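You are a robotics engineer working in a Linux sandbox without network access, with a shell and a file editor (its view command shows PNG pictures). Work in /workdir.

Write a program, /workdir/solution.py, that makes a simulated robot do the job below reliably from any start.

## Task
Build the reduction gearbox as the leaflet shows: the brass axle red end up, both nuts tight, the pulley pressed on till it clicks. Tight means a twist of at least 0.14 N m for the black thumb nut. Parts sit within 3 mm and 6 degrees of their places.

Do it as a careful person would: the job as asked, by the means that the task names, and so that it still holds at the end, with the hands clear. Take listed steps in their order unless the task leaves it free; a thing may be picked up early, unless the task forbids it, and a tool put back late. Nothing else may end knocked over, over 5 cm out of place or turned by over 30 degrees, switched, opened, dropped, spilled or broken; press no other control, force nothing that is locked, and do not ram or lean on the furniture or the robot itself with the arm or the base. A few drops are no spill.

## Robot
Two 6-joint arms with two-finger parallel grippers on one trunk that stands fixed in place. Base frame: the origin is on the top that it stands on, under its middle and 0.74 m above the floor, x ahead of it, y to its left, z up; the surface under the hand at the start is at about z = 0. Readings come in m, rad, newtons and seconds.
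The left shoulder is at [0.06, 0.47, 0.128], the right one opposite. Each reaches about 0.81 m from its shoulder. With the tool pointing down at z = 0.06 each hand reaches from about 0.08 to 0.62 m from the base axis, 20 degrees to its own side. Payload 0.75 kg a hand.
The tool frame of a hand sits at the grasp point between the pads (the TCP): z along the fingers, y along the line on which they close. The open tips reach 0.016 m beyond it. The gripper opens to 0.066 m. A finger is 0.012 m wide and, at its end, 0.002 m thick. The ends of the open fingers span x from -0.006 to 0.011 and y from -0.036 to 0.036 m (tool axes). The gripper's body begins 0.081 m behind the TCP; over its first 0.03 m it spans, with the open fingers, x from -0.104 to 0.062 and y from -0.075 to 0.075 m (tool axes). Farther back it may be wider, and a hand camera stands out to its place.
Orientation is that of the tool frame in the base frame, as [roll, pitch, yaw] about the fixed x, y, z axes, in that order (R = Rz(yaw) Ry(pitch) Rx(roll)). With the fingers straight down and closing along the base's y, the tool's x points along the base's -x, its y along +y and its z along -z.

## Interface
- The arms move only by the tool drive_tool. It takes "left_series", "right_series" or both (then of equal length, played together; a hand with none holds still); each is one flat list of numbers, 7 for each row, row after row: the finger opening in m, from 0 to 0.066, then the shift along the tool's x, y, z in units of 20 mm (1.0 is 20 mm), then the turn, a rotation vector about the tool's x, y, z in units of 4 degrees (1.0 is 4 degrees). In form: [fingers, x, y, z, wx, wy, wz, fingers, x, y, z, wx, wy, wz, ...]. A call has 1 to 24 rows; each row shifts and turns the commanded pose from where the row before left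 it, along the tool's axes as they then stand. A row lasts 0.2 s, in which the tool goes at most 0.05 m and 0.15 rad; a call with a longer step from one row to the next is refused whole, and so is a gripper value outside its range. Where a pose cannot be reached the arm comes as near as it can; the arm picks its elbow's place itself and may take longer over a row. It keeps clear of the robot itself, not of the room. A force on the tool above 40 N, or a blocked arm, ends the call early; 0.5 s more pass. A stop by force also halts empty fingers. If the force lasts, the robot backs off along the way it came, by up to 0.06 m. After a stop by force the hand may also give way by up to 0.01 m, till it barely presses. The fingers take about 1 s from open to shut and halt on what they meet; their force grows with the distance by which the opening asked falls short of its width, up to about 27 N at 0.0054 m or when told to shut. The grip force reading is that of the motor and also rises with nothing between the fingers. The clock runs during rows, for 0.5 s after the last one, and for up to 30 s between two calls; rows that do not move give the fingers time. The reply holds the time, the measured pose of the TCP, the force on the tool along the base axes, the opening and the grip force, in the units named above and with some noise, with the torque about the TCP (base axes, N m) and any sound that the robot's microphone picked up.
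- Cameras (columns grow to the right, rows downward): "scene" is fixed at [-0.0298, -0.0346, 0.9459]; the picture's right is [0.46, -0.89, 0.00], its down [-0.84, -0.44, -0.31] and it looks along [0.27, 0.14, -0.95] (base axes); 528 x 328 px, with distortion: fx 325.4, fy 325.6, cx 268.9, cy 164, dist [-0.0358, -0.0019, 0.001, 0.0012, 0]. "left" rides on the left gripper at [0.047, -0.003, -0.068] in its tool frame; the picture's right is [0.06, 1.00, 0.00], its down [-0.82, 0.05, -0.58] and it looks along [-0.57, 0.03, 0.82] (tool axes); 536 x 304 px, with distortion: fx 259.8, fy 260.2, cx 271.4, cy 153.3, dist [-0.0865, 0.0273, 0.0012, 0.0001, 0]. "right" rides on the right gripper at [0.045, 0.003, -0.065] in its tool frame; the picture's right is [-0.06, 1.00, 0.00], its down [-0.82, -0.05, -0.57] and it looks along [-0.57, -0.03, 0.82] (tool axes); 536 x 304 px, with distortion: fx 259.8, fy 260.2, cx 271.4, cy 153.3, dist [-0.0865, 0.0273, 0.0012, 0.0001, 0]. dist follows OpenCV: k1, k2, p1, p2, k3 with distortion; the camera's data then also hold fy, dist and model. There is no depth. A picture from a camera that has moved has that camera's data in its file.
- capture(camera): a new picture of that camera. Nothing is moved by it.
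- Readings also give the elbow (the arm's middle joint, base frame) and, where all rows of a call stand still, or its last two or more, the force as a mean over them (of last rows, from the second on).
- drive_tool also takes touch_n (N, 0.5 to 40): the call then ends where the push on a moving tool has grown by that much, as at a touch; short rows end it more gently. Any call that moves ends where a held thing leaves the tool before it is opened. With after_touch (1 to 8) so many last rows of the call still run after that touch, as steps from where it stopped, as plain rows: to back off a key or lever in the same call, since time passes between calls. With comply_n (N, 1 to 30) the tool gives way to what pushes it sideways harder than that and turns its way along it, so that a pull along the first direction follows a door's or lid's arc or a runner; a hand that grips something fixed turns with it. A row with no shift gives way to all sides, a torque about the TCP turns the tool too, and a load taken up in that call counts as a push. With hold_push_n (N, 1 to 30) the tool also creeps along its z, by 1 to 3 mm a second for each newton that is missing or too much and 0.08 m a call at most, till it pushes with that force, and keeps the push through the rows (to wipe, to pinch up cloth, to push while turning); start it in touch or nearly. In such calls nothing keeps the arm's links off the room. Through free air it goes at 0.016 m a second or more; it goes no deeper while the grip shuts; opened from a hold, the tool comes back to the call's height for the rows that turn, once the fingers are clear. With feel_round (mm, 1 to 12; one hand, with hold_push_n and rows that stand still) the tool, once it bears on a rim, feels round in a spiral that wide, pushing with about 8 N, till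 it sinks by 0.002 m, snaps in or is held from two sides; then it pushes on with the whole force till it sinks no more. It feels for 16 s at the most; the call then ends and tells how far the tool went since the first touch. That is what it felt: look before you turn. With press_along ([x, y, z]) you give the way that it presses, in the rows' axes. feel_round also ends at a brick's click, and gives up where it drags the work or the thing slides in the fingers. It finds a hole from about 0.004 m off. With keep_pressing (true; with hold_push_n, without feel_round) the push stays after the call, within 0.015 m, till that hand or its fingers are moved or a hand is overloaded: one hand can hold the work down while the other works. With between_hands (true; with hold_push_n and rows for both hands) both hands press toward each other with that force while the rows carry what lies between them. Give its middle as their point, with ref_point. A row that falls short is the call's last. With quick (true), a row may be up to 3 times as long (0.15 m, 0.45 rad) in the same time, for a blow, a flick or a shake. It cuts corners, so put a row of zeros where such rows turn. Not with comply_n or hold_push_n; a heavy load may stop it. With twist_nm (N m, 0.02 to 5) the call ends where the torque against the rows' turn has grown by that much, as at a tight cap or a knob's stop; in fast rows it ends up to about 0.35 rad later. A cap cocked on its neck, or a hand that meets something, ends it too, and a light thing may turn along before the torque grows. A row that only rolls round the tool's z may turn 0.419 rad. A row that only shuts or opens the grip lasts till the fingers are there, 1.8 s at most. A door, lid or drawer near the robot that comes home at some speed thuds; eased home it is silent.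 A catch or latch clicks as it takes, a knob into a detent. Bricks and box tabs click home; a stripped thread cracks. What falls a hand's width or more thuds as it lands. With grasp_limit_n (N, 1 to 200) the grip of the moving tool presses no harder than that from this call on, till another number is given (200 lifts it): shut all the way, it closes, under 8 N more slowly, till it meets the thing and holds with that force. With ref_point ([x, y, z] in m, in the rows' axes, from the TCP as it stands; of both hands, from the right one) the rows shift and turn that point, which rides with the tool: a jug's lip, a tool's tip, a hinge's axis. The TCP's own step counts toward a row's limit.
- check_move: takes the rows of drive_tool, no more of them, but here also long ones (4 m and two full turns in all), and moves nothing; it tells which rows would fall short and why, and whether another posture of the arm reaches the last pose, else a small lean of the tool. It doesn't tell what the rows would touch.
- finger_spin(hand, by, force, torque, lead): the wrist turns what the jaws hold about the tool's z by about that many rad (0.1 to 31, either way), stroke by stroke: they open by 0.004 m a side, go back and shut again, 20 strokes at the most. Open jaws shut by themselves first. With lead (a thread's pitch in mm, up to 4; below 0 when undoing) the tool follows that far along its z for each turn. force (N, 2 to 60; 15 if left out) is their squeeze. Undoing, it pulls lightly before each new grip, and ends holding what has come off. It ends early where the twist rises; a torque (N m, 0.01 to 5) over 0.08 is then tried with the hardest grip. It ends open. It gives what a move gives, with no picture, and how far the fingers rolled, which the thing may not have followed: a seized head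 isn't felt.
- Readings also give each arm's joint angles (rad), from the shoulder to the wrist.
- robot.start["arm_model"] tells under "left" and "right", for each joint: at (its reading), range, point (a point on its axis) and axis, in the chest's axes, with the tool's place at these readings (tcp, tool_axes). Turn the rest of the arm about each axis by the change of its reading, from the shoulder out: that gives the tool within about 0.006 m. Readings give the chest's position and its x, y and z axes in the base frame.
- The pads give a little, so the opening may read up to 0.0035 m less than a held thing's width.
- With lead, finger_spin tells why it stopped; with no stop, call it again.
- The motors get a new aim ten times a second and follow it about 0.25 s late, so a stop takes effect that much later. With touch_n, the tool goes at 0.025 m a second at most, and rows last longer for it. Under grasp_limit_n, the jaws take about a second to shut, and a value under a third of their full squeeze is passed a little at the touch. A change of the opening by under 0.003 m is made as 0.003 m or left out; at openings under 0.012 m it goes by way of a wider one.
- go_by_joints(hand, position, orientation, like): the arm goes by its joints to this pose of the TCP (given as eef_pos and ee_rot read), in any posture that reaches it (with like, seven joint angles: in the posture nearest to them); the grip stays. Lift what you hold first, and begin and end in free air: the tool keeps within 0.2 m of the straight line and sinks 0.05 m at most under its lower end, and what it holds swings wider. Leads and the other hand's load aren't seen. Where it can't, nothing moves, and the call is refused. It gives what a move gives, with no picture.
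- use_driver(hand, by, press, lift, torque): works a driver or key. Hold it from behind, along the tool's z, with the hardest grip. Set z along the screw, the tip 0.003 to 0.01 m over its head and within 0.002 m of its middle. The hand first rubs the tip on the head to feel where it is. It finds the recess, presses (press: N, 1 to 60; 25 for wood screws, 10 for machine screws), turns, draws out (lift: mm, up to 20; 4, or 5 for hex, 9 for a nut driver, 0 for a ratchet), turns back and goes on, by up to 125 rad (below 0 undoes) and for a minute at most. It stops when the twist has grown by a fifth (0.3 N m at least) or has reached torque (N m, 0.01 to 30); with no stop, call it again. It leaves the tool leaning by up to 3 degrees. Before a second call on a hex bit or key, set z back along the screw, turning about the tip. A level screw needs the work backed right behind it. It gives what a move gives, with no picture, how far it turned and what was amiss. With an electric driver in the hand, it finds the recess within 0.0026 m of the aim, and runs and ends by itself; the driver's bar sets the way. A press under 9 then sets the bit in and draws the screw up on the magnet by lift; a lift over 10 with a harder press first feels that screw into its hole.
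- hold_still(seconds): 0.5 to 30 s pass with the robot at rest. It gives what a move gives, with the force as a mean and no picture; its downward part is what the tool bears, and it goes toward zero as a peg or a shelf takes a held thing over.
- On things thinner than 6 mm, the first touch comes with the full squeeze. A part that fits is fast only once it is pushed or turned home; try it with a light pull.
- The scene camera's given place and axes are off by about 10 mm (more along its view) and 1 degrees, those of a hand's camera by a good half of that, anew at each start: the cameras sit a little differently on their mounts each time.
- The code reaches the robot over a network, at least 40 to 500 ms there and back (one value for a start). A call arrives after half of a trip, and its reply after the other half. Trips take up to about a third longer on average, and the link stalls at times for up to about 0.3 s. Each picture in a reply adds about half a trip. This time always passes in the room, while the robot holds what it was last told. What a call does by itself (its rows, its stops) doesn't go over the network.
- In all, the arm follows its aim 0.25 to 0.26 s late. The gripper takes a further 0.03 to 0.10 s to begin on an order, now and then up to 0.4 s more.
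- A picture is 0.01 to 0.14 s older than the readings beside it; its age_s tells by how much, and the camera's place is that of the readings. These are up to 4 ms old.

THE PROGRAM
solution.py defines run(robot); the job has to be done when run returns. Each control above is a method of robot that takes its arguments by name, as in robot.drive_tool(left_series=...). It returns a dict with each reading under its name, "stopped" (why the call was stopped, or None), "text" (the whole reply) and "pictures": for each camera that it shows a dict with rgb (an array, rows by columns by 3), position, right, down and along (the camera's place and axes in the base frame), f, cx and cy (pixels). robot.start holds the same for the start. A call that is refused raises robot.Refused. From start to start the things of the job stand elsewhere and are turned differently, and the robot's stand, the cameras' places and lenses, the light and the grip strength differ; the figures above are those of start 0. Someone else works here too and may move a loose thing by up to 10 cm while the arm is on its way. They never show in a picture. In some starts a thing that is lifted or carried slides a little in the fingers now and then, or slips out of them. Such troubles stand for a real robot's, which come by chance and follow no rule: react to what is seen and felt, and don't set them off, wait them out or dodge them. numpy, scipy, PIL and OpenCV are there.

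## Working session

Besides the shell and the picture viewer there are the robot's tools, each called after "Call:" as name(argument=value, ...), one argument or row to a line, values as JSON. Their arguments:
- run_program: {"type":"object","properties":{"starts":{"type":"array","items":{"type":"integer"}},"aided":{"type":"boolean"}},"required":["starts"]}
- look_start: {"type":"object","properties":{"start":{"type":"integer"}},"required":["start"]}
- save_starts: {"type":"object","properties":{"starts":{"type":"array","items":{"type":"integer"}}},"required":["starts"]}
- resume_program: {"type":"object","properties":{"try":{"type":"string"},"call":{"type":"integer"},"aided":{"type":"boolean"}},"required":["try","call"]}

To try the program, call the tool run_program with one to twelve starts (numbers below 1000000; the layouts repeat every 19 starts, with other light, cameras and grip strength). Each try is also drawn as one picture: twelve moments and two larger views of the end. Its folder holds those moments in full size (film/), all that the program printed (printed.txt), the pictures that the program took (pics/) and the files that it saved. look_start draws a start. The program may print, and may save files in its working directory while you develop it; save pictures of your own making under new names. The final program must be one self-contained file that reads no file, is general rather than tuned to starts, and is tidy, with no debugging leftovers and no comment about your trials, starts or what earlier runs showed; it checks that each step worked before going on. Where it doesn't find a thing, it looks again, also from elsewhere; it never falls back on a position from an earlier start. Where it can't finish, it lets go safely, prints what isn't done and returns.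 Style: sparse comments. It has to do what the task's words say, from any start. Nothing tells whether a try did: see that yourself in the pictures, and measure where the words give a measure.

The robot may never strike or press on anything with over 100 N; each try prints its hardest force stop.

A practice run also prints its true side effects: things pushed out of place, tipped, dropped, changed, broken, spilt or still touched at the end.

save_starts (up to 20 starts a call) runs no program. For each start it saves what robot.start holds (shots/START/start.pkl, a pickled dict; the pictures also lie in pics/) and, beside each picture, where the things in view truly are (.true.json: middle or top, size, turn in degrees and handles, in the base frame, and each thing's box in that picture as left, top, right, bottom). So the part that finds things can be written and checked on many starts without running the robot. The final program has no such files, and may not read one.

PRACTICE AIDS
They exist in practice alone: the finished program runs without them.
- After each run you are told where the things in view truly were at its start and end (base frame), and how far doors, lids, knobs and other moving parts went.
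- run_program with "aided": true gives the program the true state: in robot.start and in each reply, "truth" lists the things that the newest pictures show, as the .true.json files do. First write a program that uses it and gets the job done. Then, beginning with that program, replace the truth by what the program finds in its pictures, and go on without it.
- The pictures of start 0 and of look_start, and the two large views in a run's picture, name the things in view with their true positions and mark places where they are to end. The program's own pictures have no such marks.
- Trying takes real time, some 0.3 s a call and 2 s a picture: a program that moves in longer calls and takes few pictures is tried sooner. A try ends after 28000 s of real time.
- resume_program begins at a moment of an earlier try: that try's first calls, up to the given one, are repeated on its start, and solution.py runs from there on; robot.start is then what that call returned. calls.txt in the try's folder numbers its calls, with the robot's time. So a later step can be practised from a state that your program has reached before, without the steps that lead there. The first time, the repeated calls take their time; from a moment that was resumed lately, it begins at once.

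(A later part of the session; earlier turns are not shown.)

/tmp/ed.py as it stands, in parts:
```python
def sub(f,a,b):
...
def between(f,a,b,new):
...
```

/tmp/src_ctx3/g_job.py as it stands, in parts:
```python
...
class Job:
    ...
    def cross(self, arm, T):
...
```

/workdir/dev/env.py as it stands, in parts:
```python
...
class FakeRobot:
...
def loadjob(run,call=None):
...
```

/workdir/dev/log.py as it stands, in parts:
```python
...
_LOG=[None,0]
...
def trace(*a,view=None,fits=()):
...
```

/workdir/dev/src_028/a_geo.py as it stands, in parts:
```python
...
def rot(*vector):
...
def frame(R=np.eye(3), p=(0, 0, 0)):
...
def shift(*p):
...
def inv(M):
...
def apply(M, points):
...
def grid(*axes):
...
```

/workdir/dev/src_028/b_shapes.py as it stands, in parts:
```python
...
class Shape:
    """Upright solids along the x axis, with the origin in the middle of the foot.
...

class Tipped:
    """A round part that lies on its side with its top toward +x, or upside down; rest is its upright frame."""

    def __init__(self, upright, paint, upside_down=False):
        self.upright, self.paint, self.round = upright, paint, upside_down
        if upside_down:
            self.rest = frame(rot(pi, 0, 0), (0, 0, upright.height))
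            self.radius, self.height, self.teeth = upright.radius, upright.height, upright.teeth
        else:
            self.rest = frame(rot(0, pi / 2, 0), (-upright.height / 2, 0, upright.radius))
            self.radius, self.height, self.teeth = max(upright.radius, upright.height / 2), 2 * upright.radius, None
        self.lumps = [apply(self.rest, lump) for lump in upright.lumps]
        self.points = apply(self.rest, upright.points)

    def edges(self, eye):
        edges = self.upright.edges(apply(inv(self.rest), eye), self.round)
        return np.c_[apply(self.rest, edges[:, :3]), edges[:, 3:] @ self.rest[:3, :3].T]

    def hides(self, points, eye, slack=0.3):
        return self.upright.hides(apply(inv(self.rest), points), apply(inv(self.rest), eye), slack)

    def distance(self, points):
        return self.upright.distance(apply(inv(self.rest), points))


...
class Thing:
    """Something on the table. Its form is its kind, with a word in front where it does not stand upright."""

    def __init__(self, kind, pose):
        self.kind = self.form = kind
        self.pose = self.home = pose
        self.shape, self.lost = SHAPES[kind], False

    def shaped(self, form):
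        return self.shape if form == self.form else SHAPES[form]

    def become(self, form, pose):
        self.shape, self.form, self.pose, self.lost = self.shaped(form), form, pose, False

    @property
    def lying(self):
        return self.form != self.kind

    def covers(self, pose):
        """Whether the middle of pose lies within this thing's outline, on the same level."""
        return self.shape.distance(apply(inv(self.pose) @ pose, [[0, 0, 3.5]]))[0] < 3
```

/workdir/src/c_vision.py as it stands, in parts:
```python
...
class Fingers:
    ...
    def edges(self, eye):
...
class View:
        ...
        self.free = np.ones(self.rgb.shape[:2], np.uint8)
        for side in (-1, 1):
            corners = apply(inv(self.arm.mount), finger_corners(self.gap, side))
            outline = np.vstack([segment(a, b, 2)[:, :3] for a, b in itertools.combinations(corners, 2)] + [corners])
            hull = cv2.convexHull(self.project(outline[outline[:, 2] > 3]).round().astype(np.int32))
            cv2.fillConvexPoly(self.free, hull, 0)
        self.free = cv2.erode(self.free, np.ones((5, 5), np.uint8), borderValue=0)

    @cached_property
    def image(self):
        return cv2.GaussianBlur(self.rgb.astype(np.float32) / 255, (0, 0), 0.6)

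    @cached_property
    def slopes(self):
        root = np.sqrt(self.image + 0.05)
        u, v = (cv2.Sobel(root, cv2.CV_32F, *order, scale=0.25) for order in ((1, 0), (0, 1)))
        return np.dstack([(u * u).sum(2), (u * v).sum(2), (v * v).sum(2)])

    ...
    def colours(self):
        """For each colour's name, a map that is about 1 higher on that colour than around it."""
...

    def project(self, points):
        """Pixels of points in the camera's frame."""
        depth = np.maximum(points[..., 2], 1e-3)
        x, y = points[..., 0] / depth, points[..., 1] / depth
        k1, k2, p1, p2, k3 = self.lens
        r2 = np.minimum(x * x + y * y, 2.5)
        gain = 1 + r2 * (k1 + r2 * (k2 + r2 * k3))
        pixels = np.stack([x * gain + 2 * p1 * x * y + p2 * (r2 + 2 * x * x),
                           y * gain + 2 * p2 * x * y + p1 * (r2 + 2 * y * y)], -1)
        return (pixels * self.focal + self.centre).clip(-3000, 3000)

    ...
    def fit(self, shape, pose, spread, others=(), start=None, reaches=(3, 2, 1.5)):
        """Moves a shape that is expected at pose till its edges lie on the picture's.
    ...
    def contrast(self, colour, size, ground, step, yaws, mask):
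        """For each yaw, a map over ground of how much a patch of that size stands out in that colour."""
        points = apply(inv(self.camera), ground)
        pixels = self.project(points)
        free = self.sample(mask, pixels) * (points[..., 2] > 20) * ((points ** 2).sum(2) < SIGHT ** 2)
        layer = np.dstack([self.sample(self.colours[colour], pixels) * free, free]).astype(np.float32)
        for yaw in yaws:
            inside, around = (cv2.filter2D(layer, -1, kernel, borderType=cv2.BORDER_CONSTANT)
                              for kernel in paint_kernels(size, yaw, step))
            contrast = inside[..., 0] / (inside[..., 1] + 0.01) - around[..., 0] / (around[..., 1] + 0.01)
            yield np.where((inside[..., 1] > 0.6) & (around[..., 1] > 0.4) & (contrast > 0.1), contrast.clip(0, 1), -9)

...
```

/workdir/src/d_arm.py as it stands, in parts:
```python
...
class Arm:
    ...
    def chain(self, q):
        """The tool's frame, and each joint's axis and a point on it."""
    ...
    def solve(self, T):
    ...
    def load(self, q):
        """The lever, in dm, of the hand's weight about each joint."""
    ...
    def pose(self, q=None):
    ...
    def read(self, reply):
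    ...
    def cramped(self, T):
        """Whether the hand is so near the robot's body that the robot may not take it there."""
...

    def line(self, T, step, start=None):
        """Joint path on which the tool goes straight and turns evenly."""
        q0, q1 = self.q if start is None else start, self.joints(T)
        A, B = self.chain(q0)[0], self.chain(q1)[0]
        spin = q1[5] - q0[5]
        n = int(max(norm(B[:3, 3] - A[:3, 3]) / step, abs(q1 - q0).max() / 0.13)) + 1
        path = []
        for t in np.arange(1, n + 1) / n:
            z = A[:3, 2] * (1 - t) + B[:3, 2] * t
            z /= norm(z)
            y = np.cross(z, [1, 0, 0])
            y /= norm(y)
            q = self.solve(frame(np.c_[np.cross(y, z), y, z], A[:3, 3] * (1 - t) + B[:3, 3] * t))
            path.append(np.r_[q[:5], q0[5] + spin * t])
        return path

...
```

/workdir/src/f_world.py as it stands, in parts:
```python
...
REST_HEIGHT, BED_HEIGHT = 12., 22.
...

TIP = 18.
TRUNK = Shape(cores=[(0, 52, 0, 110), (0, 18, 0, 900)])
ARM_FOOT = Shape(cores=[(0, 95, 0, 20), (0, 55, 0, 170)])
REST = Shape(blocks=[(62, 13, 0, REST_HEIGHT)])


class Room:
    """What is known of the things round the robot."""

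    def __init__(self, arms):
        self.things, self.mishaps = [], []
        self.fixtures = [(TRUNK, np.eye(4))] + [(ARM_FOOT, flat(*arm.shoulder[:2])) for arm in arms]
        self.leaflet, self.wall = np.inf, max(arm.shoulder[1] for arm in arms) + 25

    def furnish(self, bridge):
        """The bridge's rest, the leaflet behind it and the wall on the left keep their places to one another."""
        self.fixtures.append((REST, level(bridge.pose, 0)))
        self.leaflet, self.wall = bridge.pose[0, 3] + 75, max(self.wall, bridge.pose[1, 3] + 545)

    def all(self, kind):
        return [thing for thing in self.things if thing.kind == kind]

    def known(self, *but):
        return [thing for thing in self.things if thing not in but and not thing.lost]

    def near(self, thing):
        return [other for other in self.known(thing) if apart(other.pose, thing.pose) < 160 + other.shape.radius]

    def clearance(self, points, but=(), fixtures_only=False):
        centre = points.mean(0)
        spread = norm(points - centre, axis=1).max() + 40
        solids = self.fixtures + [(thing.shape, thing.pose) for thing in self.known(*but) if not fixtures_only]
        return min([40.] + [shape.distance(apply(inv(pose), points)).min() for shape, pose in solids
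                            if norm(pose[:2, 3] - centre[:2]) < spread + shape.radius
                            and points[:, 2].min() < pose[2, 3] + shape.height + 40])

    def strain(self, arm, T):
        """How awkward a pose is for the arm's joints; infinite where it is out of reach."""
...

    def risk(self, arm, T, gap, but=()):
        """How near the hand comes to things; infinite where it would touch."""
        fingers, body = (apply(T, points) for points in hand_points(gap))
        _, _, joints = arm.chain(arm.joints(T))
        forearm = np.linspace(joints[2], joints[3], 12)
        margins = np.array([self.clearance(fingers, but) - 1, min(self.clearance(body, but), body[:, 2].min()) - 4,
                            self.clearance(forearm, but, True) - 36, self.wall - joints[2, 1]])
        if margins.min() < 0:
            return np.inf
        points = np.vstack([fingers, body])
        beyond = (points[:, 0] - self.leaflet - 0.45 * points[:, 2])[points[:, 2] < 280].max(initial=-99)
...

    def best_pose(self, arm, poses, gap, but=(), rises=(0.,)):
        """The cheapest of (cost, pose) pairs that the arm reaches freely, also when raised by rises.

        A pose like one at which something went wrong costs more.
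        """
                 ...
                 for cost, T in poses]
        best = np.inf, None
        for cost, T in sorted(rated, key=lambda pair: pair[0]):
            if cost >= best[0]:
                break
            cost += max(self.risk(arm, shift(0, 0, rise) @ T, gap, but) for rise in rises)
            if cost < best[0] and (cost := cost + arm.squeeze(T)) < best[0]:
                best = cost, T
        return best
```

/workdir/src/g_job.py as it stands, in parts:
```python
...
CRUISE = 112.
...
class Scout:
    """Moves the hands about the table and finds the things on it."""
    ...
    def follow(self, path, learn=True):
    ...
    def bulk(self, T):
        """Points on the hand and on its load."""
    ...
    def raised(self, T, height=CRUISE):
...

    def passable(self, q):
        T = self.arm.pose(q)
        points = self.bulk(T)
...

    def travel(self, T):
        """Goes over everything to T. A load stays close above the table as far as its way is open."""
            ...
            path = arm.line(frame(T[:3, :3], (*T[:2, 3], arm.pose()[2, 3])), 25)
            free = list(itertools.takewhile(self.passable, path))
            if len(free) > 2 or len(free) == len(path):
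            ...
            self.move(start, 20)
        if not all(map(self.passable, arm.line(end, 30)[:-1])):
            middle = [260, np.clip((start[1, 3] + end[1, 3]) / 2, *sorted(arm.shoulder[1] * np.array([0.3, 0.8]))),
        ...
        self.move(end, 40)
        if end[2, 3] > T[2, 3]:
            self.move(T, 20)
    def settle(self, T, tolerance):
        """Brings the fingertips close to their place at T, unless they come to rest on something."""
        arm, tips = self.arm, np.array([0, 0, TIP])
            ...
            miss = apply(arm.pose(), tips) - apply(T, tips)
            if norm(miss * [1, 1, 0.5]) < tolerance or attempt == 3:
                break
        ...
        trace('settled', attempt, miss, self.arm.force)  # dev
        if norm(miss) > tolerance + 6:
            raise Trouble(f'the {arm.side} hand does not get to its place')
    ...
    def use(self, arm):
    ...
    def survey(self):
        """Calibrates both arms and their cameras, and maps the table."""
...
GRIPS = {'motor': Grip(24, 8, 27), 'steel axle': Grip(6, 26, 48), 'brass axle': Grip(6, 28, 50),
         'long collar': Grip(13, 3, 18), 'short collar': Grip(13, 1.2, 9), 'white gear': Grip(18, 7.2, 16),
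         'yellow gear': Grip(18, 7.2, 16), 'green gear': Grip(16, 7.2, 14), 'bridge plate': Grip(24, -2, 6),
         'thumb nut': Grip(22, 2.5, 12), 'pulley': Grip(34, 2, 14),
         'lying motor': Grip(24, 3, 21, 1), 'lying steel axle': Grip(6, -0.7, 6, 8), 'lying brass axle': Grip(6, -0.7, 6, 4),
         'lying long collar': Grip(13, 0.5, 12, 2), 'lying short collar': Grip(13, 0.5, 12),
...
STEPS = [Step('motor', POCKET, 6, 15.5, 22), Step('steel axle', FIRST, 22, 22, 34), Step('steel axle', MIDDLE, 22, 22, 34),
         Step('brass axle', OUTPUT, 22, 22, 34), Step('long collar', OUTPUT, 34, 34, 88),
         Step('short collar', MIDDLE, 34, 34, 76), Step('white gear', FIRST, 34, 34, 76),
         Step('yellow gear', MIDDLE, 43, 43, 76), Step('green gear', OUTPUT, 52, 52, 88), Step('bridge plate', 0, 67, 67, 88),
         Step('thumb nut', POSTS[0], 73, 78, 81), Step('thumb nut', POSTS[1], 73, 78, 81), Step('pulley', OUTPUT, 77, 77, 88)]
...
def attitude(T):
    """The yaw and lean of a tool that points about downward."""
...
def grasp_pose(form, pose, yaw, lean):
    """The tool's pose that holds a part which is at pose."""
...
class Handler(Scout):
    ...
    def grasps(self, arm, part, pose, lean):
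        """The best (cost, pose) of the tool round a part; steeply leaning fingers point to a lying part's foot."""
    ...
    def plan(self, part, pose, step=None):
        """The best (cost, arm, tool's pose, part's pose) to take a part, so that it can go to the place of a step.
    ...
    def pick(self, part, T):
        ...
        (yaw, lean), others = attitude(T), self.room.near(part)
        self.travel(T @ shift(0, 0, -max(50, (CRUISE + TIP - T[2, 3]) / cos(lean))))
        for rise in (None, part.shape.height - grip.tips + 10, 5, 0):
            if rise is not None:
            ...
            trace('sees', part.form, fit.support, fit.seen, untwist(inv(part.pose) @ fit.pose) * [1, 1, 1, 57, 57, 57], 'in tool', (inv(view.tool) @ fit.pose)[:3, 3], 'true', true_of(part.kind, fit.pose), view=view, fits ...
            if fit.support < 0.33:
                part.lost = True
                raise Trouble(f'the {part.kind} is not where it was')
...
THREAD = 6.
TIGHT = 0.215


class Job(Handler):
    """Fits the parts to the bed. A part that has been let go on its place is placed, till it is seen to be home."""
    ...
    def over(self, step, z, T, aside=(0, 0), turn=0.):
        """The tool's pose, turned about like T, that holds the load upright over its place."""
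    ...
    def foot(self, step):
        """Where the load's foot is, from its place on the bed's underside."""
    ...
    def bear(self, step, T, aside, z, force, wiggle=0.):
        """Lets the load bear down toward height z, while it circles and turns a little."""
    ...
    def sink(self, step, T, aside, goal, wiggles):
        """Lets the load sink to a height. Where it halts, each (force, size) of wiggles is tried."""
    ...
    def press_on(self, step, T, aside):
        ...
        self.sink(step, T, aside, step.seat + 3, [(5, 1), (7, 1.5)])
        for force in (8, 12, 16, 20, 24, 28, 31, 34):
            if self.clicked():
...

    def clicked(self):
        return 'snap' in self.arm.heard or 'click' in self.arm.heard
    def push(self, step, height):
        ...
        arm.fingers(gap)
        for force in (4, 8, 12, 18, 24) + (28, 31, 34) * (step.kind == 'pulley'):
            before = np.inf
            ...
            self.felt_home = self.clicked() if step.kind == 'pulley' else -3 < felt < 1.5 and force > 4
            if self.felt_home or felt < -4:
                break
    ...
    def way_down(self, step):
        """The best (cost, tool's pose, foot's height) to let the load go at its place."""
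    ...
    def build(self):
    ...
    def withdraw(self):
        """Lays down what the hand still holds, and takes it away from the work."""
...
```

```bash
cd /workdir; for s in 1 2 5 6 7 8 10 11 12; do echo "== $s"; awk '/=== plan Step\(kind=.pulley/{f=1} f' runs/031_start$s/printed.txt | grep -E "bear|push|inspect" | tail -6 | cut -c1-150 | sed "s/\['hardest.*//"; done
```

```text
== 1
[761]   bear 4 0 to 87 [-0.8 -0.4 78. ] [-1.7  3.3 -0.5] 
[762]   bear 8 0.00 to 77 [ 0.6  0.4 77. ] [-1.5  3.1  8. ] 
[763]   bear 12 0.00 to 77 [ 0.7  0.4 76.9] [-0.  -0.1 11.8] 
[764]   bear 16 0.00 to 77 [ 0.7  1.  75.6] [ 0.2 -1.1 16.6] ['heard: snap']
[770] inspect pulley 0.92 1.00 [ 0.3  0.2 -1.1] or 0.91 [ 0.2 -0.  -0.8] true [310, -54] foot 77 tilt 1
== 2
[902]   bear 20 0.00 to 77 [-0.5 -0.6 75.8] [ 0.1 -0.2 16.2] 
[903]   bear 24 0.00 to 77 [-0.4 -0.6 75.7] [-0.  -0.2 18.5] 
[904]   bear 28 0.00 to 77 [ 0.1 -0.1 74.9] [-0.4  0.  20.1] 
[905]   bear 31 0.00 to 77 [ 0.4 -0.5 73.9] [ 0.3  0.2 21.6] 
[906]   bear 34 0.00 to 77 [ 0.3 -0.2 70.9] [ 1.   0.9 21.6] ['heard: snap']
[912] inspect pulley 0.88 1.00 [ 0.6  0.1 -0.9] or 0.89 [ 0.6 -0.  -0.8] true [286, -54] foot 77 tilt 1
== 5
[924]   bear 8 0.00 to 77 [-0.3 -0.9 76.2] [ 0.5  1.9 10.5] 
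[925]   bear 12 0.00 to 77 [ 0.3 -0.9 76.2] [ 0.5  0.2 11. ] 
[926]   bear 16 0.00 to 77 [ 0.7 -0.7 76. ] [ 0.4  0.9 12.6] 
[927]   bear 20 0.00 to 77 [ 0.5 -0.  76. ] [ 1.1  0.3 14.9] 
[928]   bear 24 0.00 to 77 [ 0.3 -0.1 75.1] [ 0.8  1.  18.1] ['heard: snap']
[934] inspect pulley 0.90 1.00 [-0.1 -0.2 -1. ] or 0.89 [-0.1 -0.1 -0.9] true [158, 63] foot 77 tilt 0
== 6
[802]   bear 8 0.00 to 77 [ 1.1  0.1 76.7] [-0.3 -0.5  7.1] 
[803]   bear 12 0.00 to 77 [ 1.2  0.3 76.5] [ 0.1 -1.   9.9] 
[804]   bear 16 0.00 to 77 [ 0.9  0.6 76.3] [ 0.7 -1.  11.4] 
[805]   bear 20 0.00 to 77 [ 1.4 -0.  76. ] [ 0.8 -1.3 14.2] 
[806]   bear 24 0.00 to 77 [ 1.5 -0.4 75.4] [ 1.4 -2.  14.9] ['heard: snap']
[812] inspect pulley 0.91 1.00 [ 0.1  0.1 -0.7] or 0.92 [ 0.1  0.1 -0.7] true [140, 171] foot 77 tilt 0
== 7
[734]   bear 4 0 to 81.62 [-0.3  0.8 78.5] [ 0.5 -0.1  1. ] 
[735]   bear 8 0.00 to 77.46 [-0.2  1.2 76.1] [ 0.9  1.  11.2] 
[736]   bear 12 0.00 to 77 [ 0.3  0.8 76.1] [ 0.3 -0.2 12.8] 
[737]   bear 16 0.00 to 77 [-0.7  1.4 75.9] [ 0.3 -0.9 13.1] 
[738]   bear 20 0.00 to 77 [ 1.3  0.8 75.2] [ 0.2 -1.  17.2] ['heard: snap']
[744] inspect pulley 0.89 1.00 [-0.1  0.3 -0.6] or 0.88 [-0.1  0.1 -0.4] true [294, -13] foot 77 tilt 0
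== 8
[769]   bear 16 0.00 to 77 [-0.1 -0.3 75.6] [ 0.7  0.3 12.8] 
[770]   bear 20 0.00 to 77 [ 0.2 -0.3 75.6] [ 1.1  0.1 15.2] 
[771]   bear 24 0.00 to 77 [ 0.  -0.5 75.3] [ 1.4 -0.3 16.8] 
[772]   bear 28 0.00 to 77 [-0.  -0.6 75.1] [ 1.8 -0.3 19. ] 
[773]   bear 31 0.00 to 77 [ 0.3 -0.7 74.3] [ 3.  -1.4 19.8] ['heard: snap']
[779] inspect pulley 0.92 1.00 [ 0.8 -0.1 -1.5] or 0.92 [ 0.8 -0.2 -1.4] true [387, 310] foot 77 tilt 1
== 10
[829]   bear 4 0 to 82.38 [-0.7 -0.1 78. ] [-0.4 -0.9  0.6] 
[830]   bear 8 0.00 to 77 [-0.1 -0.8 76.9] [-1.  -2.7  7.8] 
[831]   bear 12 0.00 to 77 [-0.6 -0.5 76.8] [-0.1 -1.4 11. ] 
[832]   bear 16 0.00 to 77 [-0.1 -0.7 76.7] [-0.4 -0.5 13.8] 
[833]   bear 20 0.00 to 77 [-0.4 -0.3 75.8] [ 0.4  0.1 16.6] ['heard: snap', 'hardest press of base, trunk or arm so far: 46 N']
[839] inspect pulley 0.88 1.00 [-0.  -0.3 -1. ] or 0.88 [-0.  -0.2 -1. ] true [262, -19] foot 77 tilt 0
== 11
[853]   bear 12 0.00 to 77 [-0.6  0.  76.9] [ 0.6  0.3 11.8] 
[854]   bear 16 0.00 to 77 [-0.4 -0.4 76.9] [ 1.   0.6 14.7] 
[855]   bear 20 0.00 to 77 [-0.3 -0.9 76.7] [ 0.7  0.2 17. ] 
[856]   bear 24 0.00 to 77 [-0.2 -0.9 76.6] [-0.8 -2.3 19.5] 
[857]   bear 28 0.00 to 77 [ 0.3 -0.9 75.9] [-0.1 -1.8 21.1] ['heard: snap']
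[863] inspect pulley 0.83 1.00 [-0.1  0.3 -1.4] or 0.84 [-0.1  0.2 -1.2] true [322, 90] foot 77 tilt 0
== 12
[842]   bear 4 0 to 81.23 [-1.4  0.5 76.9] [-0.5 -0.7  0.2] 
[843]   bear 8 0.00 to 77 [ 0.2  0.5 75.6] [-0.2  3.3 11.4] 
[844]   bear 12 0.00 to 77 [-0.8  0.2 75.5] [-0.5  0.8  9.9] 
[845]   bear 16 0.00 to 77 [-0.4  0.  75.2] [-0.3  0.7 14.2] 
[846]   bear 20 0.00 to 77 [-0.5  0.1 74.4] [-0.4  0.5 15.8] ['heard: snap']
[852] inspect pulley 0.90 1.00 [ 0.2  0.3 -1.1] or 0.89 [ 0.2  0.1 -0.9] true [139, 15] foot 77 tilt 0
```

```bash
cd /workdir; sed -n 1,59p src/c_vision.py; cat src/a_geo.py src/e_calib.py build.sh; sed -n 60,100p dev/env.py; cat dev/ed.py
```

```text
# ---------------------------------------------------------------- pictures

SIGHT = 460.
# Corners of a finger in the tool's frame; y counts outward from its pad.
FINGER = np.array([[8.4, 0.25, 19.1], [-1.5, 0, 17.7], [15.6, 19.8, -20], [-15.3, 3.9, -20],
                   [22.5, 36, -50], [-26, 7, -50], [27, 5.5, -47], [-20, 45, -68], [15, 50, -68]])
FINGER_FACES = ConvexHull(FINGER).equations


def finger_corners(gap, side):
    return (FINGER + [0, gap / 2, 0]) * [1, side, 1]


class Fingers:
    """The fingers' sharp edges, which show where the camera sits on the hand."""
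    radius = 1000.

    def __init__(self, gap):
        edges = []
        for side in (-1, 1):
            near, far, outer, inner = finger_corners(gap, side)[:4]
            for a, b, start, end in ((near, outer, .04, .75), (far, inner, .04, .9), (near, far, .15, .85)):
                edges.append(segment(a + (b - a) * start, a + (b - a) * end, 1.2))
        self.fixed = np.vstack(edges)

    def edges(self, eye):
        return self.fixed


class Fit(NamedTuple):
    """A shape found in a picture. The last three tell what the picture alone says, in the camera's frame."""
    pose: np.ndarray
    spread: np.ndarray
    support: float
    seen: float
    relative: np.ndarray
    information: np.ndarray
    pull: np.ndarray


def spread_of(*sigmas):
    """Covariance of a twist, from three spreads in mm and three in degrees."""
    return np.diag(np.r_[sigmas[:3], np.radians(sigmas[3:])] ** 2)


@lru_cache(None)
def paint_kernels(size, yaw, step):
    """Averaging kernels over a patch of paint and over a band round it."""
    n = int((norm(size) + 10) / step)
    points = grid(*[np.arange(-n, n + 1) * step] * 2) @ rot(0, 0, yaw)[:2, :2]
    out = (abs(points) - size).max(1) if np.ndim(size) else norm(points, axis=1) - size
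    return [(mask / mask.sum()).astype(np.float32).reshape(2 * n + 1, -1) for mask in (out < 0, abs(out - 5) < 3)]


class View:
    """A picture of a hand's camera."""

"""Builds the reduction gearbox of the leaflet. Lengths are in mm, angles in rad."""
import itertools
from contextlib import suppress
from functools import cached_property, lru_cache
from math import acos, asin, atan2, cos, hypot, pi, radians, sin
from typing import NamedTuple

import cv2
import numpy as np
from numpy.linalg import norm
from scipy.spatial import ConvexHull
from scipy.spatial.transform import Rotation

UP = np.array([0., 0., 1.])


class Trouble(Exception):
    """Something that did not work, and may be tried again."""


class Impasse(Exception):
    """Something that ends the job."""


# ---------------------------------------------------------------- geometry

def rot(*vector):
    return cv2.Rodrigues(np.array(vector, float))[0]


def rotvec(R):
    return Rotation.from_matrix(R).as_rotvec()


def frame(R=np.eye(3), p=(0, 0, 0)):
    M = np.eye(4)
    M[:3, :3], M[:3, 3] = R, p
    return M


def shift(*p):
    return frame(p=p)


def flat(x, y, yaw=0., z=0.):
    return frame(rot(0, 0, yaw), (x, y, z))


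def inv(M):
    return frame(M[:3, :3].T, -M[:3, :3].T @ M[:3, 3])


def apply(M, points):
    return np.asarray(points, float) @ M[:3, :3].T + M[:3, 3]


def twist(x):
    return frame(rot(*x[3:]), x[:3])


def untwist(M):
    return np.r_[M[:3, 3], rotvec(M[:3, :3])]


def skew(p):
    return np.array([[0, -p[2], p[1]], [p[2], 0, -p[0]], [-p[1], p[0], 0]])


def adjoint(M):
    A = np.zeros((6, 6))
    A[:3, :3] = A[3:, 3:] = M[:3, :3]
    A[:3, 3:] = skew(M[:3, 3]) @ M[:3, :3]
    return A


def wrap(angle, period=2 * pi):
    return (angle + period / 2) % period - period / 2


def heading(M):
    return atan2(M[1, 0] - M[0, 1], M[0, 0] + M[1, 1])


def tool_down(yaw, lean=0.):
    """Fingers down; the hand camera looks toward yaw, and lean swings the tips that way."""
    return rot(0, 0, yaw) @ rot(0, pi - lean, 0)


def grid(*axes):
    return np.stack(np.meshgrid(*axes, indexing='ij'), -1).reshape(-1, len(axes)).astype(float)



# ---------------------------------------------------------------- calibration

def calibrate(sightings, rounds=6):
    """Least squares for the arms' errors and the things' places, from (view, thing, fit) triples."""
    views, things = (list(dict.fromkeys(s[k] for s in sightings)) for k in (0, 1))
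    arms = list(dict.fromkeys(view.arm for view in views))
    index, total, n = {}, 0, len(ERROR_PRIOR)
    for items, size in ((arms, n + 6), (views, 6), (things, 3)):
        for item in items:
            index[item], total = np.arange(total, total + size), total + size
    wobbles = {view: np.zeros(6) for view in views}
    floor = spread_of(0.2, 0.2, 0.4, 0.5, 0.5, 0.1)
    for turn in range(rounds):
        H, g = np.eye(total) * 1e-6, np.zeros(total)

        def add(columns, J, weight, miss):
            H[np.ix_(columns, columns)] += J.T @ weight @ J
            g[columns] += J.T @ weight @ miss

        for arm in arms:
            add(index[arm][:n], np.eye(n), np.diag(ERROR_PRIOR ** -2), arm.errors)
            add(index[arm][n:], np.eye(6), np.linalg.inv(OFFSET_PRIOR), untwist(arm.offset))
        for view in views:
            weight, miss = np.linalg.inv(view.arm.wobble(view.q)), wobbles[view]
            add(index[view], np.eye(6), weight / (1 + miss @ weight @ miss / 30), miss)
        for view, thing, fit in sightings:
            arm = view.arm
            tool = arm.pose(view.q)
            camera = twist(wobbles[view]) @ tool @ arm.mount
            pose, weight = thing.pose, np.linalg.solve(np.eye(6) + fit.information @ floor, fit.information)
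            if thing.shape.round:
                pose = frame(rot(0, 0, heading(camera @ fit.relative)), pose[:3, 3])
                weight = weight - np.outer(weight[5], weight[5]) / (weight[5, 5] + 1e-6)
            miss = untwist(inv(camera @ fit.relative) @ pose) - fit.pull
            by_camera = np.hstack([arm.jacobian(arm.links(view.q), np.zeros(3)) @ arm.error_terms(view.q),
                                   adjoint(tool), np.eye(6)])
            by_thing = adjoint(inv(pose) @ thing.pose)[:, [0, 1, 5]]
            tolerance = 20 * 10 ** max(0, 3 - turn)
            add(np.r_[index[arm], index[view], index[thing]], np.hstack([-adjoint(inv(pose)) @ by_camera, by_thing]),
                weight / (1 + miss @ weight @ miss / tolerance), miss)
        step = -np.linalg.solve(H, g)
        for arm in arms:
            arm.errors = arm.errors + step[index[arm][:n]]
            arm.offset = arm.offset @ twist(step[index[arm][n:]])
        for view in views:
            wobbles[view] += step[index[view]]
        for thing in things:
            x, y, yaw = step[index[thing]]
            thing.pose = thing.pose @ flat(x, y, 0 if thing.shape.round else yaw)
    return wobbles
#!/bin/bash
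# build.sh final | build.sh [try call [extra.py]]
cd /workdir
if [ "$1" = final ]; then cat src/*.py | grep -v '# dev$' > solution.py
else cat src/*.py dev/log.py $3 > solution.py; [ -n "$2" ] && echo "RESUME=('$1',$2)" >> solution.py; fi
python -m py_compile solution.py && wc -l solution.py
    for t in T: t.true=t.pose.copy()
    S=sight_truth(V,T,36,0.6,('bed','bridge plate'));calibrate(S)
    S=sight_truth(V,T,12,0.55);calibrate(S)
    S=sight_truth(V,T,4,0.45);w=calibrate(S)
    for v in V.values(): v.prepare();v.wob=w.get(v,np.zeros(6))
    return L,arms,V,T,S
def cached(r):
    import pickle
    c,T=pickle.load(open('/workdir/dev/cal.pkl','rb'))[r];L=load(r);R=FakeRobot(L[0][2]);arms={s:Arm(R,s) for s in c}
    for s,a in arms.items(): a.errors,a.offset,a.mount=c[s]
    return L,arms,views(L,arms),[Thing(*t) for t in T]
def trace(*a,**k): pass
def checkpoint(*a,**k): pass
def sample(*a): pass
def true_of(*a): pass
def sounds(*a): pass
import pickle as _pk
def loadjob(run,call=None):
    class _U(_pk.Unpickler):
        def persistent_load(s,p): return None if p[0] in('robot','view') else SHAPES[p[1]] if p[0]=='shape' else globals()[p[1]]
    fs=sorted(glob.glob(f'/workdir/runs/{run}/ck_{"*" if call is None else "%04d"%call}_*.pkl'))
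    return _U(open(fs[0],'rb')).load()
def jobviews(run):
    job=loadjob(run);L=load(run.rstrip('/')+'/');return job,L,views(L,{a.side:a for a in job.arms})
def tr(L,i,kind):
    return [(np.array(t['centre'])*1000,t['foot_top_z'][0]*1000,t['tilt']) for t in L[i][2].get('truth') or [] if NAMES.get(t['name'],t['name'])==kind]
def sub(f,a,b):
    s=open(f).read(); assert s.count(a)==1,(f,a,s.count(a)); open(f,'w').write(s.replace(a,b))
def between(f,a,b,new):
    s=open(f).read(); assert s.count(a)==1,(f,a,s.count(a)); i=s.index(a); j=s.index(b,i+1); open(f,'w').write(s[:i]+new+s[j:])
G='/workdir/src/g_job.py'
```

```bash
cd /workdir; cp -r src dev/src_031; cat > dev/replay.py <<'E'
import sys,time,resource,pickle; exec(open('/workdir/dev/env.py').read())
def stream(r):
    f=open(f'/workdir/runs/{r}/log.pkl','rb')
    while True:
        try: n,k,q,dt=pickle.load(f)
        except Exception: return
        for p in (q.get('pictures') or {}).values(): p['rgb']=cv2.imdecode(np.frombuffer(p.pop('png'),np.uint8),1)
        yield n,k,q
class Replay:
    class Refused(Exception): pass
    def __init__(s,r): s._g=stream(r); s.start=next(s._g)[2]
    def __getattr__(s,name):
        def call(**k):
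            n,_,q=next(s._g); assert n==name,(n,name); return q
        return call
if __name__=='__main__':
    j=Job(Replay(sys.argv[1])); t=time.process_time()
    try: j.survey()
    except StopIteration: print('log ended')
    print(time.process_time()-t,'s',resource.getrusage(0).ru_maxrss/1024,'MB',len(j.views))
    for t in j.room.things: print(t.kind,t.pose[:2,3])
E
python dev/replay.py 031_start13; grep -h -o "heard: [a-z, ]*" runs/03*/printed.txt runs/02*/printed.txt | sort | uniq -c
```

```text
21.595793432 s 385.2265625 MB 22
bed [315.5    0.22]
bridge plate [417.7    5.26]
rack [229.86 288.44]
green gear [422.49 222.78]
yellow gear [112.44  98.9 ]
pulley [ 257.18 -171.62]
white gear [ 487.38 -203.87]
thumb nut [263.87 191.73]
thumb nut [145.59 -19.68]
short collar [168.58 253.62]
long collar [150.13 293.45]
motor [225.8   14.62]
steel axle [229.56 326.44]
steel axle [229.86 288.44]
brass axle [230.16 250.44]
     14 heard: snap
      3 heard: thud
```

```bash
cd /workdir; cat > /tmp/e1.py <<'E'
exec(open('/workdir/dev/ed.py').read())
V='/workdir/src/c_vision.py'; W='/workdir/src/f_world.py'; A='/workdir/src/d_arm.py'; B='/workdir/src/b_shapes.py'
sub('/workdir/src/a_geo.py','import cached_property, lru_cache','import lru_cache')
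sub(V,"    @cached_property\n    def image","    @property\n    @lru_cache(2)\n    def image")
sub(V,"    @cached_property\n    def slopes","    @property\n    @lru_cache(2)\n    def slopes")
between(V,"    @cached_property\n    def colours","    def project",'''    def colour(self, name):
        """A map that is about 1 higher on that colour than around it."""
        image = self.image
        hue, strength, value = cv2.split(cv2.cvtColor(image, cv2.COLOR_RGB2HSV))
        if name in TINTS:
            (low, high, least), hue = TINTS[name], (hue + 60) % 360 - 60
            tint = (np.minimum(hue - low, high - hue) / 4).clip(0, 1) * ((strength - least) / 0.12).clip(0, 1)
            return np.maximum(tint, (value - 0.93) / 0.06) if name == 'brass' else tint
        if name == 'blue':
            blue = np.log((image[..., 2] + 0.05) / (image[..., 1] + 0.05))
            return ((blue - np.percentile(blue[self.free > 0], 30) - 0.04) / 0.06).clip(0, 1) * (value > 0.2)
        if name == 'odd':
            odd = abs(np.log((image + 0.05) / (cv2.medianBlur(self.rgb, 25) / np.float32(255) + 0.05))).max(2)
            odd = cv2.morphologyEx(odd, cv2.MORPH_CLOSE, cv2.getStructuringElement(cv2.MORPH_ELLIPSE, (7, 7)))
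            return (odd / 0.2).clip(0, 1)
        if name == 'pale':
            return 3 * np.log(image.min(2).clip(0.35))
        return -np.log(value + 0.03) * (1.3 if name == 'black' else 2.5)

''')
sub(V,"self.colours[colour]","self.colour(colour)")
sub(V,"SIGHT = 460.\n","""SIGHT = 460.
# Lowest and highest hue, and least strength.
TINTS = {'red': (-15, 16, 0.3), 'orange': (13, 40, 0.3), 'yellow': (34, 60, 0.4), 'green': (110, 152, 0.24),
         'brass': (30, 80, 0.1)}
""")
between(B,"class Tipped:","    def edges(self, eye):\n        edges = self.upright",'''class Tipped:
    """A round part that lies on its side with its top toward +x; rest is its upright frame."""
    round, teeth = False, None

    def __init__(self, upright, paint):
        self.upright, self.paint = upright, paint
        self.rest = frame(rot(0, pi / 2, 0), (-upright.height / 2, 0, upright.radius))
        self.radius, self.height = max(upright.radius, upright.height / 2), 2 * upright.radius
        self.lumps = [apply(self.rest, lump) for lump in upright.lumps]
        self.points = apply(self.rest, upright.points)

''')
sub(B,"self.upright.edges(apply(inv(self.rest), eye), self.round)","self.upright.edges(apply(inv(self.rest), eye), fine=False)")
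between(W,"@lru_cache(None)\ndef hand_points","class Room:",'''TIP = 18.
TRUNK = Shape(cores=[(0, 52, 0, 110), (0, 18, 0, 900)])
ARM_FOOT = Shape(cores=[(0, 95, 0, 20), (0, 55, 0, 170)])
REST = Shape(blocks=[(62, 13, 0, REST_HEIGHT)])


def finger_section(z):
    """A finger's back, front and thickness at these places along the tool."""
    return (np.interp(z, [-70, -45, -20, TIP], values)
            for values in ([-30, -24, -15, -4], [30, 27, 16, 10], [40, 33, 20, 2]))


@lru_cache(None)
def hand_points(gap):
    """Points on the fingers, and on the gripper's body with its camera."""
    levels = np.arange(TIP, -70, -6.)
    back, front, thick = finger_section(levels)
    fingers = np.vstack([np.c_[back + (front - back) * u, side * (gap / 2 + thick * v), levels] for side in (-1, 1)
                         for u, v in ((0, 0), (1, 0), (0, .5), (1, .5), (0, 1), (.5, 1), (1, 1))])
    wide = 42 + gap / 2
    body = np.vstack([grid(np.linspace(-104, 62, 12), [-25, 0, 25], [-81, -111, -150]),
                      grid([-30, 0, 30], np.linspace(-wide, wide, 9), [-81, -111]),
                      grid([64], [-21, 0, 21], [-56]), grid([80], [-21, 21], [-75])])
    return fingers, body


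def hand_distances(points, gap):
    """How near points in the tool's frame come to the fingers, and to the gripper's body."""
    x, y, z = points[:, 0], abs(points[:, 1]), points[:, 2]
    back, front, thick = finger_section(z)
    fingers = np.max([back - x, x - front, gap / 2 - y, y - gap / 2 - thick, z - TIP], 0)
    body = np.min([np.max([abs(x - middle) - length, y - width, z - end], 0) for middle, length, width, end
                   in ((-21, 83, 25, -81), (0, 30, 42 + gap / 2, -81), (55, 10, 21, -56))], 0)
    return fingers.min(), body.min()


''')
between(W,"    def risk(self","    def best_pose",'''    def margins(self, arm, T, gap, but):
        """The room that is left to the fingers, the gripper's body, the forearm, the elbow and before the leaflet."""
        fingers, body = (apply(T, points) for points in hand_points(gap))
        corners = np.vstack([apply(thing.pose, thing.shape.points) for thing in self.known(*but)] + [np.zeros(3)])
        near_fingers, near_body = hand_distances(apply(inv(T), corners), gap)
        joints, points = arm.chain(arm.joints(T))[2], np.vstack([fingers, body])
        return np.array([min(self.clearance(fingers, but), near_fingers) - 1,
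                         min(self.clearance(body, but), near_body, body[:, 2].min()) - 4,
                         self.clearance(np.linspace(joints[2], joints[3], 12), but, True) - 36, self.wall - joints[2, 1],
                         (self.leaflet + 0.45 * points[:, 2] - points[:, 0])[points[:, 2] < 280].min(initial=999)])

    def risk(self, arm, T, gap, but=()):
        """How near the hand comes to things; infinite where it would touch."""
        margins = self.margins(arm, T, gap, but)
        if margins.min() < 0:
            return np.inf
        return (1 - margins[[0, 1, 4]] / [8, 25, 80]).clip(0) ** 2 @ [3, 3, 28]

''')
sub(W,"self.leaflet, self.wall = bridge.pose[0, 3] + 75,","self.leaflet, self.wall = bridge.pose[0, 3] + 145,")
sub(W,"self.leaflet, self.wall = np.inf,","self.leaflet, self.wall = 1000,")
sub(A,'''    def line(self, T, step, start=None):
        """Joint path on which the tool goes straight and turns evenly."""''','''    def line(self, T, step, start=None, bow=0.):
        """Joint path on which the tool turns evenly and goes straight, or in a bow away from the robot."""''')
sub(A,"n = int(max(norm(B[:3, 3] - A[:3, 3]) / step,","n = int(max((norm(B[:3, 3] - A[:3, 3]) + bow) / step,")
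sub(A,"""            q = self.solve(frame(np.c_[np.cross(y, z), y, z], A[:3, 3] * (1 - t) + B[:3, 3] * t))
""","""            place = A[:3, 3] * (1 - t) + B[:3, 3] * t + bow * sin(pi * t) * np.array([1, 0, 0.3])
            q = self.solve(frame(np.c_[np.cross(y, z), y, z], place))
""")
between(G,"    def passable(self","    def travel",'''    def hazard(self, q):
        """By how much the arm and its load come nearer to anything than they should on their way."""
        T = self.arm.pose(q)
        points = self.bulk(T)
        margins = self.room.margins(self.arm, T, round(self.arm.gap), [self.load])
        return max(0, 12 - min(self.room.clearance(points, [self.load]), points[:, 2].min()), -margins.min(),
                   5 * (T[2, 3] < 125 and self.arm.cramped(T)))

''')
sub(G,"itertools.takewhile(self.passable, path)","itertools.takewhile(lambda q: not self.hazard(q), path)")
between(G,"        if not all(map(self.passable","        if end[2, 3] > T[2, 3]",'''        best = np.inf, None
        for bow in range(0, 200, 30):
            path = arm.line(end, 35, bow=bow)
            best = min(best, (sum(self.hazard(q) ** 2 for q in path[:-1]) + bow / 3, path), key=lambda route: route[0])
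            if best[0] <= bow / 3 + 10:
                break
        trace('  route', bow, best[0], self.hazard(best[1][-1])) if bow or self.hazard(best[1][-1]) else None  # dev
        self.follow(best[1])
''')
sub(G,"        if norm(miss) > tolerance + 6:","        if norm(miss) > tolerance + 6 or norm(arm.force) > 12:")
sub(G,'''        """Brings the fingertips close to their place at T, unless they come to rest on something."""''','''        """Brings the fingertips close to their place at T."""''')
sub(G,"            if norm(miss * [1, 1, 0.5]) < tolerance or attempt == 3:","            if norm(miss * [1, 1, 0.5]) < tolerance or norm(arm.force) > 12 or attempt == 3:")
sub(G,"""        self.travel(T @ shift(0, 0, -max(50, (CRUISE + TIP - T[2, 3]) / cos(lean))))
""","""        backed = T @ shift(0, 0, -max(50, (CRUISE + TIP - T[2, 3]) / cos(lean)))
        self.travel(min(backed, self.raised(T), key=lambda pose: self.hazard(arm.joints(pose))))
""")
sub(G,"            if fit.support < 0.33:\n                part.lost = True","            if fit.support < (0.18 if part.lying and 'axle' in part.kind else 0.33):\n                part.lost = True")
between(G,"        for force in (8, 12, 16, 20, 24, 28, 31, 34):","    def clicked",'''        for force in range(8, 50, 4):
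            z = self.foot(step)[2]
            if self.clicked() or z < step.seat - 3.5 or self.arm.force[2] > HARDEST_PUSH:
                return
            self.bear(step, T, aside, max(step.seat, z - 1), force)

''')
sub(G,"        for force in (4, 8, 12, 18, 24) + (28, 31, 34) * (step.kind == 'pulley'):","        for force in (4, 8, 12, 18, 24, *range(28, 50 * (step.kind == 'pulley'), 4)):")
sub(G,"            if self.felt_home or felt < -4:","            if self.felt_home or felt < -4 or arm.force[2] > HARDEST_PUSH:")
sub(G,"TIGHT = 0.215\n","TIGHT = 0.215\nHARDEST_PUSH = 30.\n")
E
python /tmp/e1.py && ./build.sh && python dev/replay.py 031_start13 | head -4
```

```text
2126 solution.py
23.742421311 s 232.71484375 MB 22
bed [315.5    0.22]
bridge plate [417.7    5.26]
rack [229.86 288.44]
```

```bash
cd /workdir; cat > dev/t_route.py <<'E'
import sys,time; exec(open('/workdir/dev/env.py').read())
def follow(self,path,learn=True):
    for q in path:
        h=self.hazard(q) if self.arm.pose(q)[2,3]>120 else 0
        ST['elbow']=max(ST['elbow'],self.arm.chain(q)[2][2,1]-self.room.wall); ST['h']=max(ST['h'],h)
    self.arm.q=path[-1]
Scout.follow=follow
def trace(*a,**k):
    if a[0]=='  route': ST['r'].append(tuple(round(float(x)) for x in a[1:]))
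for run in sys.argv[1:]:
    old=[l for l in open(f'/workdir/runs/{run}/printed.txt') if '=== plan' in l]
    done=-1;out=[]
    for f in sorted(glob.glob(f'/workdir/runs/{run}/ck_*_step.pkl')):
        n=int(f.split('ck_')[1][:4]); job=loadjob(run,n)
        if job.done==done or job.load or job.placed: continue
        done=job.done; step=STEPS[done]
        if job.room.leaflet<999 and '031' in run or '028' in run: job.room.leaflet+=70
        for a in job.arms: a.robot=FakeRobot(None)
        ST=dict(elbow=-99,h=0,r=[]); t=time.time()
        cost,arm,T,pose,part=min([(*job.plan(p,p.pose,step),p) for p in job.room.all(step.kind)],key=lambda p:p[0])
        o=[l for l in old if int(l[1:l.index(']')])>=n][0].split(')')[1].split(' lean')[0].split()[-2:]
        if T is None: print(run,step.kind,'NONE old',o); continue
        job.use(arm); lean=attitude(T)[1]
        backed = T @ shift(0, 0, -max(50, (CRUISE + TIP - T[2, 3]) / cos(lean)))
        job.travel(min(backed, job.raised(T), key=lambda pose: job.hazard(arm.joints(pose))))
        arm.q=arm.joints(shift(0,0,34)@T); arm.gap=GRIPS[part.kind].width; job.load=part; job.hold=inv(T)@part.pose
        c,D,low=job.way_down(step)
        if D is not None: job.travel(job.over(step,max(100,step.mouth+35),D))
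        if abs(cost-float(o[0]))>0.5 or ST['r'] or ST['h']>0 or ST['elbow']>0: print(run,step.kind,'cost %.1f'%cost,arm.side,'old',o,'elbow %.0f haz %.0f'%(ST['elbow'],ST['h']),ST['r'],'%.1fs'%(time.time()-t))
E
timeout 550 python dev/t_route.py 031_start10 031_start1 031_start2 031_start5 031_start6 031_start8 031_start11 031_start12 028_start4
```

```text
031_start10 motor cost 5.3 left old ['5.32', 'left'] elbow 8 haz 8 [(180, 177, 0)] 0.6s
031_start10 long collar cost 4.5 left old ['3.96', 'left'] elbow -50 haz 0 [] 1.1s
031_start10 white gear cost 0.2 right old ['0.11', 'right'] elbow -5 haz 0 [(60, 20, 0)] 0.2s
031_start10 bridge plate cost 1.5 right old ['1.48', 'right'] elbow -6 haz 0 [(60, 20, 0)] 0.2s
031_start10 thumb nut cost 0.2 left old ['0.21', 'left'] elbow 1 haz 1 [(30, 12, 0)] 0.2s
031_start10 pulley cost 0.1 right old ['0.13', 'right'] elbow -7 haz 0 [(60, 20, 0)] 0.1s
031_start1 short collar cost 1.9 left old ['1.35', 'left'] elbow -99 haz 0 [] 0.5s
031_start2 motor cost 6.4 left old ['7.89', 'left'] elbow -28 haz 0 [] 0.6s
031_start2 short collar cost 1.5 left old ['0.98', 'left'] elbow -99 haz 0 [] 0.4s
031_start2 yellow gear cost 0.5 left old ['0.53', 'left'] elbow -7 haz 0 [(30, 10, 0)] 0.2s
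031_start2 thumb nut NONE old ['0.00', 'right']
031_start5 long collar cost 1.5 left old ['0.82', 'left'] elbow -99 haz 0 [] 1.0s
031_start5 thumb nut NONE old ['0.10', 'right']
031_start6 short collar cost 0.9 left old ['0.31', 'left'] elbow -99 haz 0 [] 0.4s
031_start8 short collar cost 1.7 left old ['1.13', 'left'] elbow -71 haz 0 [] 0.6s
031_start8 white gear NONE old ['0.10', 'right']
031_start11 motor cost 9.4 right old ['0.00', 'right'] elbow -99 haz 0 [] 0.4s
031_start11 short collar cost 1.7 left old ['1.13', 'left'] elbow -99 haz 0 [] 0.6s
031_start11 yellow gear cost 9.2 right old ['2.80', 'right'] elbow -61 haz 0 [] 0.5s
031_start11 thumb nut NONE old ['0.10', 'right']
031_start11 thumb nut NONE old ['0.38', 'right']
031_start12 motor cost 4.5 left old ['4.47', 'left'] elbow -99 haz 0 [(60, 20, 0)] 1.0s
031_start12 steel axle cost 1.0 left old ['1.02', 'left'] elbow -98 haz 5 [] 0.2s
028_start4 motor cost 2.8 left old ['2.67', 'left'] elbow -10 haz 0 [(90, 30, 0)] 0.6s
028_start4 short collar cost 1.0 right old ['0.41', 'right'] elbow -0 haz 0 [(30, 10, 0)] 0.6s
028_start4 white gear cost 0.6 left old ['0.55', 'left'] elbow -3 haz 0 [(60, 20, 0)] 0.4s
028_start4 bridge plate cost 1.1 right old ['1.13', 'right'] elbow -0 haz 0 [(30, 10, 0)] 0.1s
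```

```bash
cd /workdir; cat > /tmp/t.py <<'E'
exec(open('/workdir/dev/env.py').read())
for run,kind in (('031_start2','thumb nut'),('031_start11','motor'),('031_start8','white gear')):
    for f in sorted(glob.glob(f'/workdir/runs/{run}/ck_*_step.pkl')):
        job=loadjob(run,int(f.split('ck_')[1][:4]))
        if STEPS[job.done].kind==kind:
            job.room.leaflet+=70
            for p in job.room.all(kind):
                arm=job.arms[0]; arm.robot=FakeRobot(None)
                print(run,kind,p.pose[:3,3],job.room.leaflet,job.room.margins(arm,grasp_pose(kind,p.pose,pi/2,0),34,[p]),job.grasps(arm,p,p.pose,0)[0])
E
python /tmp/t.py
```

```text
031_start2 thumb nut [ 284.41 -230.18    0.  ] 559.7437704743431 [ 39.    23.27   4.   941.7  255.02] 0.00034824122063746284
031_start2 thumb nut [  69.81 -142.35    0.  ] 559.7437704743431 [ 39.     2.97   4.   914.18 469.62] 0.0026971050965680058
031_start2 thumb nut [201.16 -58.46   0.  ] 559.7437704743431 [  7.33  18.18   4.   846.7  338.27] 0.052576534897940175
031_start2 thumb nut [  69.81 -142.35    0.  ] 559.7437704743431 [ 39.     2.97   4.   914.18 469.62] 0.0026971050965680058
031_start2 thumb nut [  69.81 -142.35    0.  ] 559.7437704743431 [ 39.     2.97   4.   914.18 469.62] 0.0026971050965680058
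031_start11 motor [ 292.25 -151.43    0.  ] 559.9948171505594 [ 37.45  36.     4.   893.66 249.91] 0.0009563173763830787
031_start11 motor [229.41 -30.15   0.  ] 559.9948171505594 [ 19.84  36.     4.   824.59 312.75] 0.0009541454979668286
031_start8 white gear [ 174.55 -210.9     0.  ] 559.7844315215137 [ 39.    36.     4.   956.02 367.03] 0.0006907310866838955
031_start8 white gear [229.21 -58.21   0.  ] 559.7844315215137 [ 39.    36.     4.   841.84 312.38] 0.0007990010342765464
```

```bash
cd /workdir; ls runs/031_start2/ck_* | tail -3; cat > dev/x_push.py <<'E'

def _press_on(self, step, T, aside):
    self.sink(step, T, aside, step.seat + 3, [(5, 1), (7, 1.5)])
Job.press_on=_press_on
def main(job):
    job.room.leaflet+=70
    job.build(); job.withdraw(); trace('ALL DONE', job.arm.reply['clock'], _tm.time()-_LOG[0].t0)
E
n=$(ls runs/031_start2/ck_*_step.pkl | tail -1 | sed 's/.*ck_0*//;s/_.*//'); echo $n; ./build.sh 031_start2 $n dev/x_push.py
```

```text
runs/031_start2/ck_0655_step.pkl
runs/031_start2/ck_0769_step.pkl
runs/031_start2/ck_0873_step.pkl
873
2134 solution.py
```

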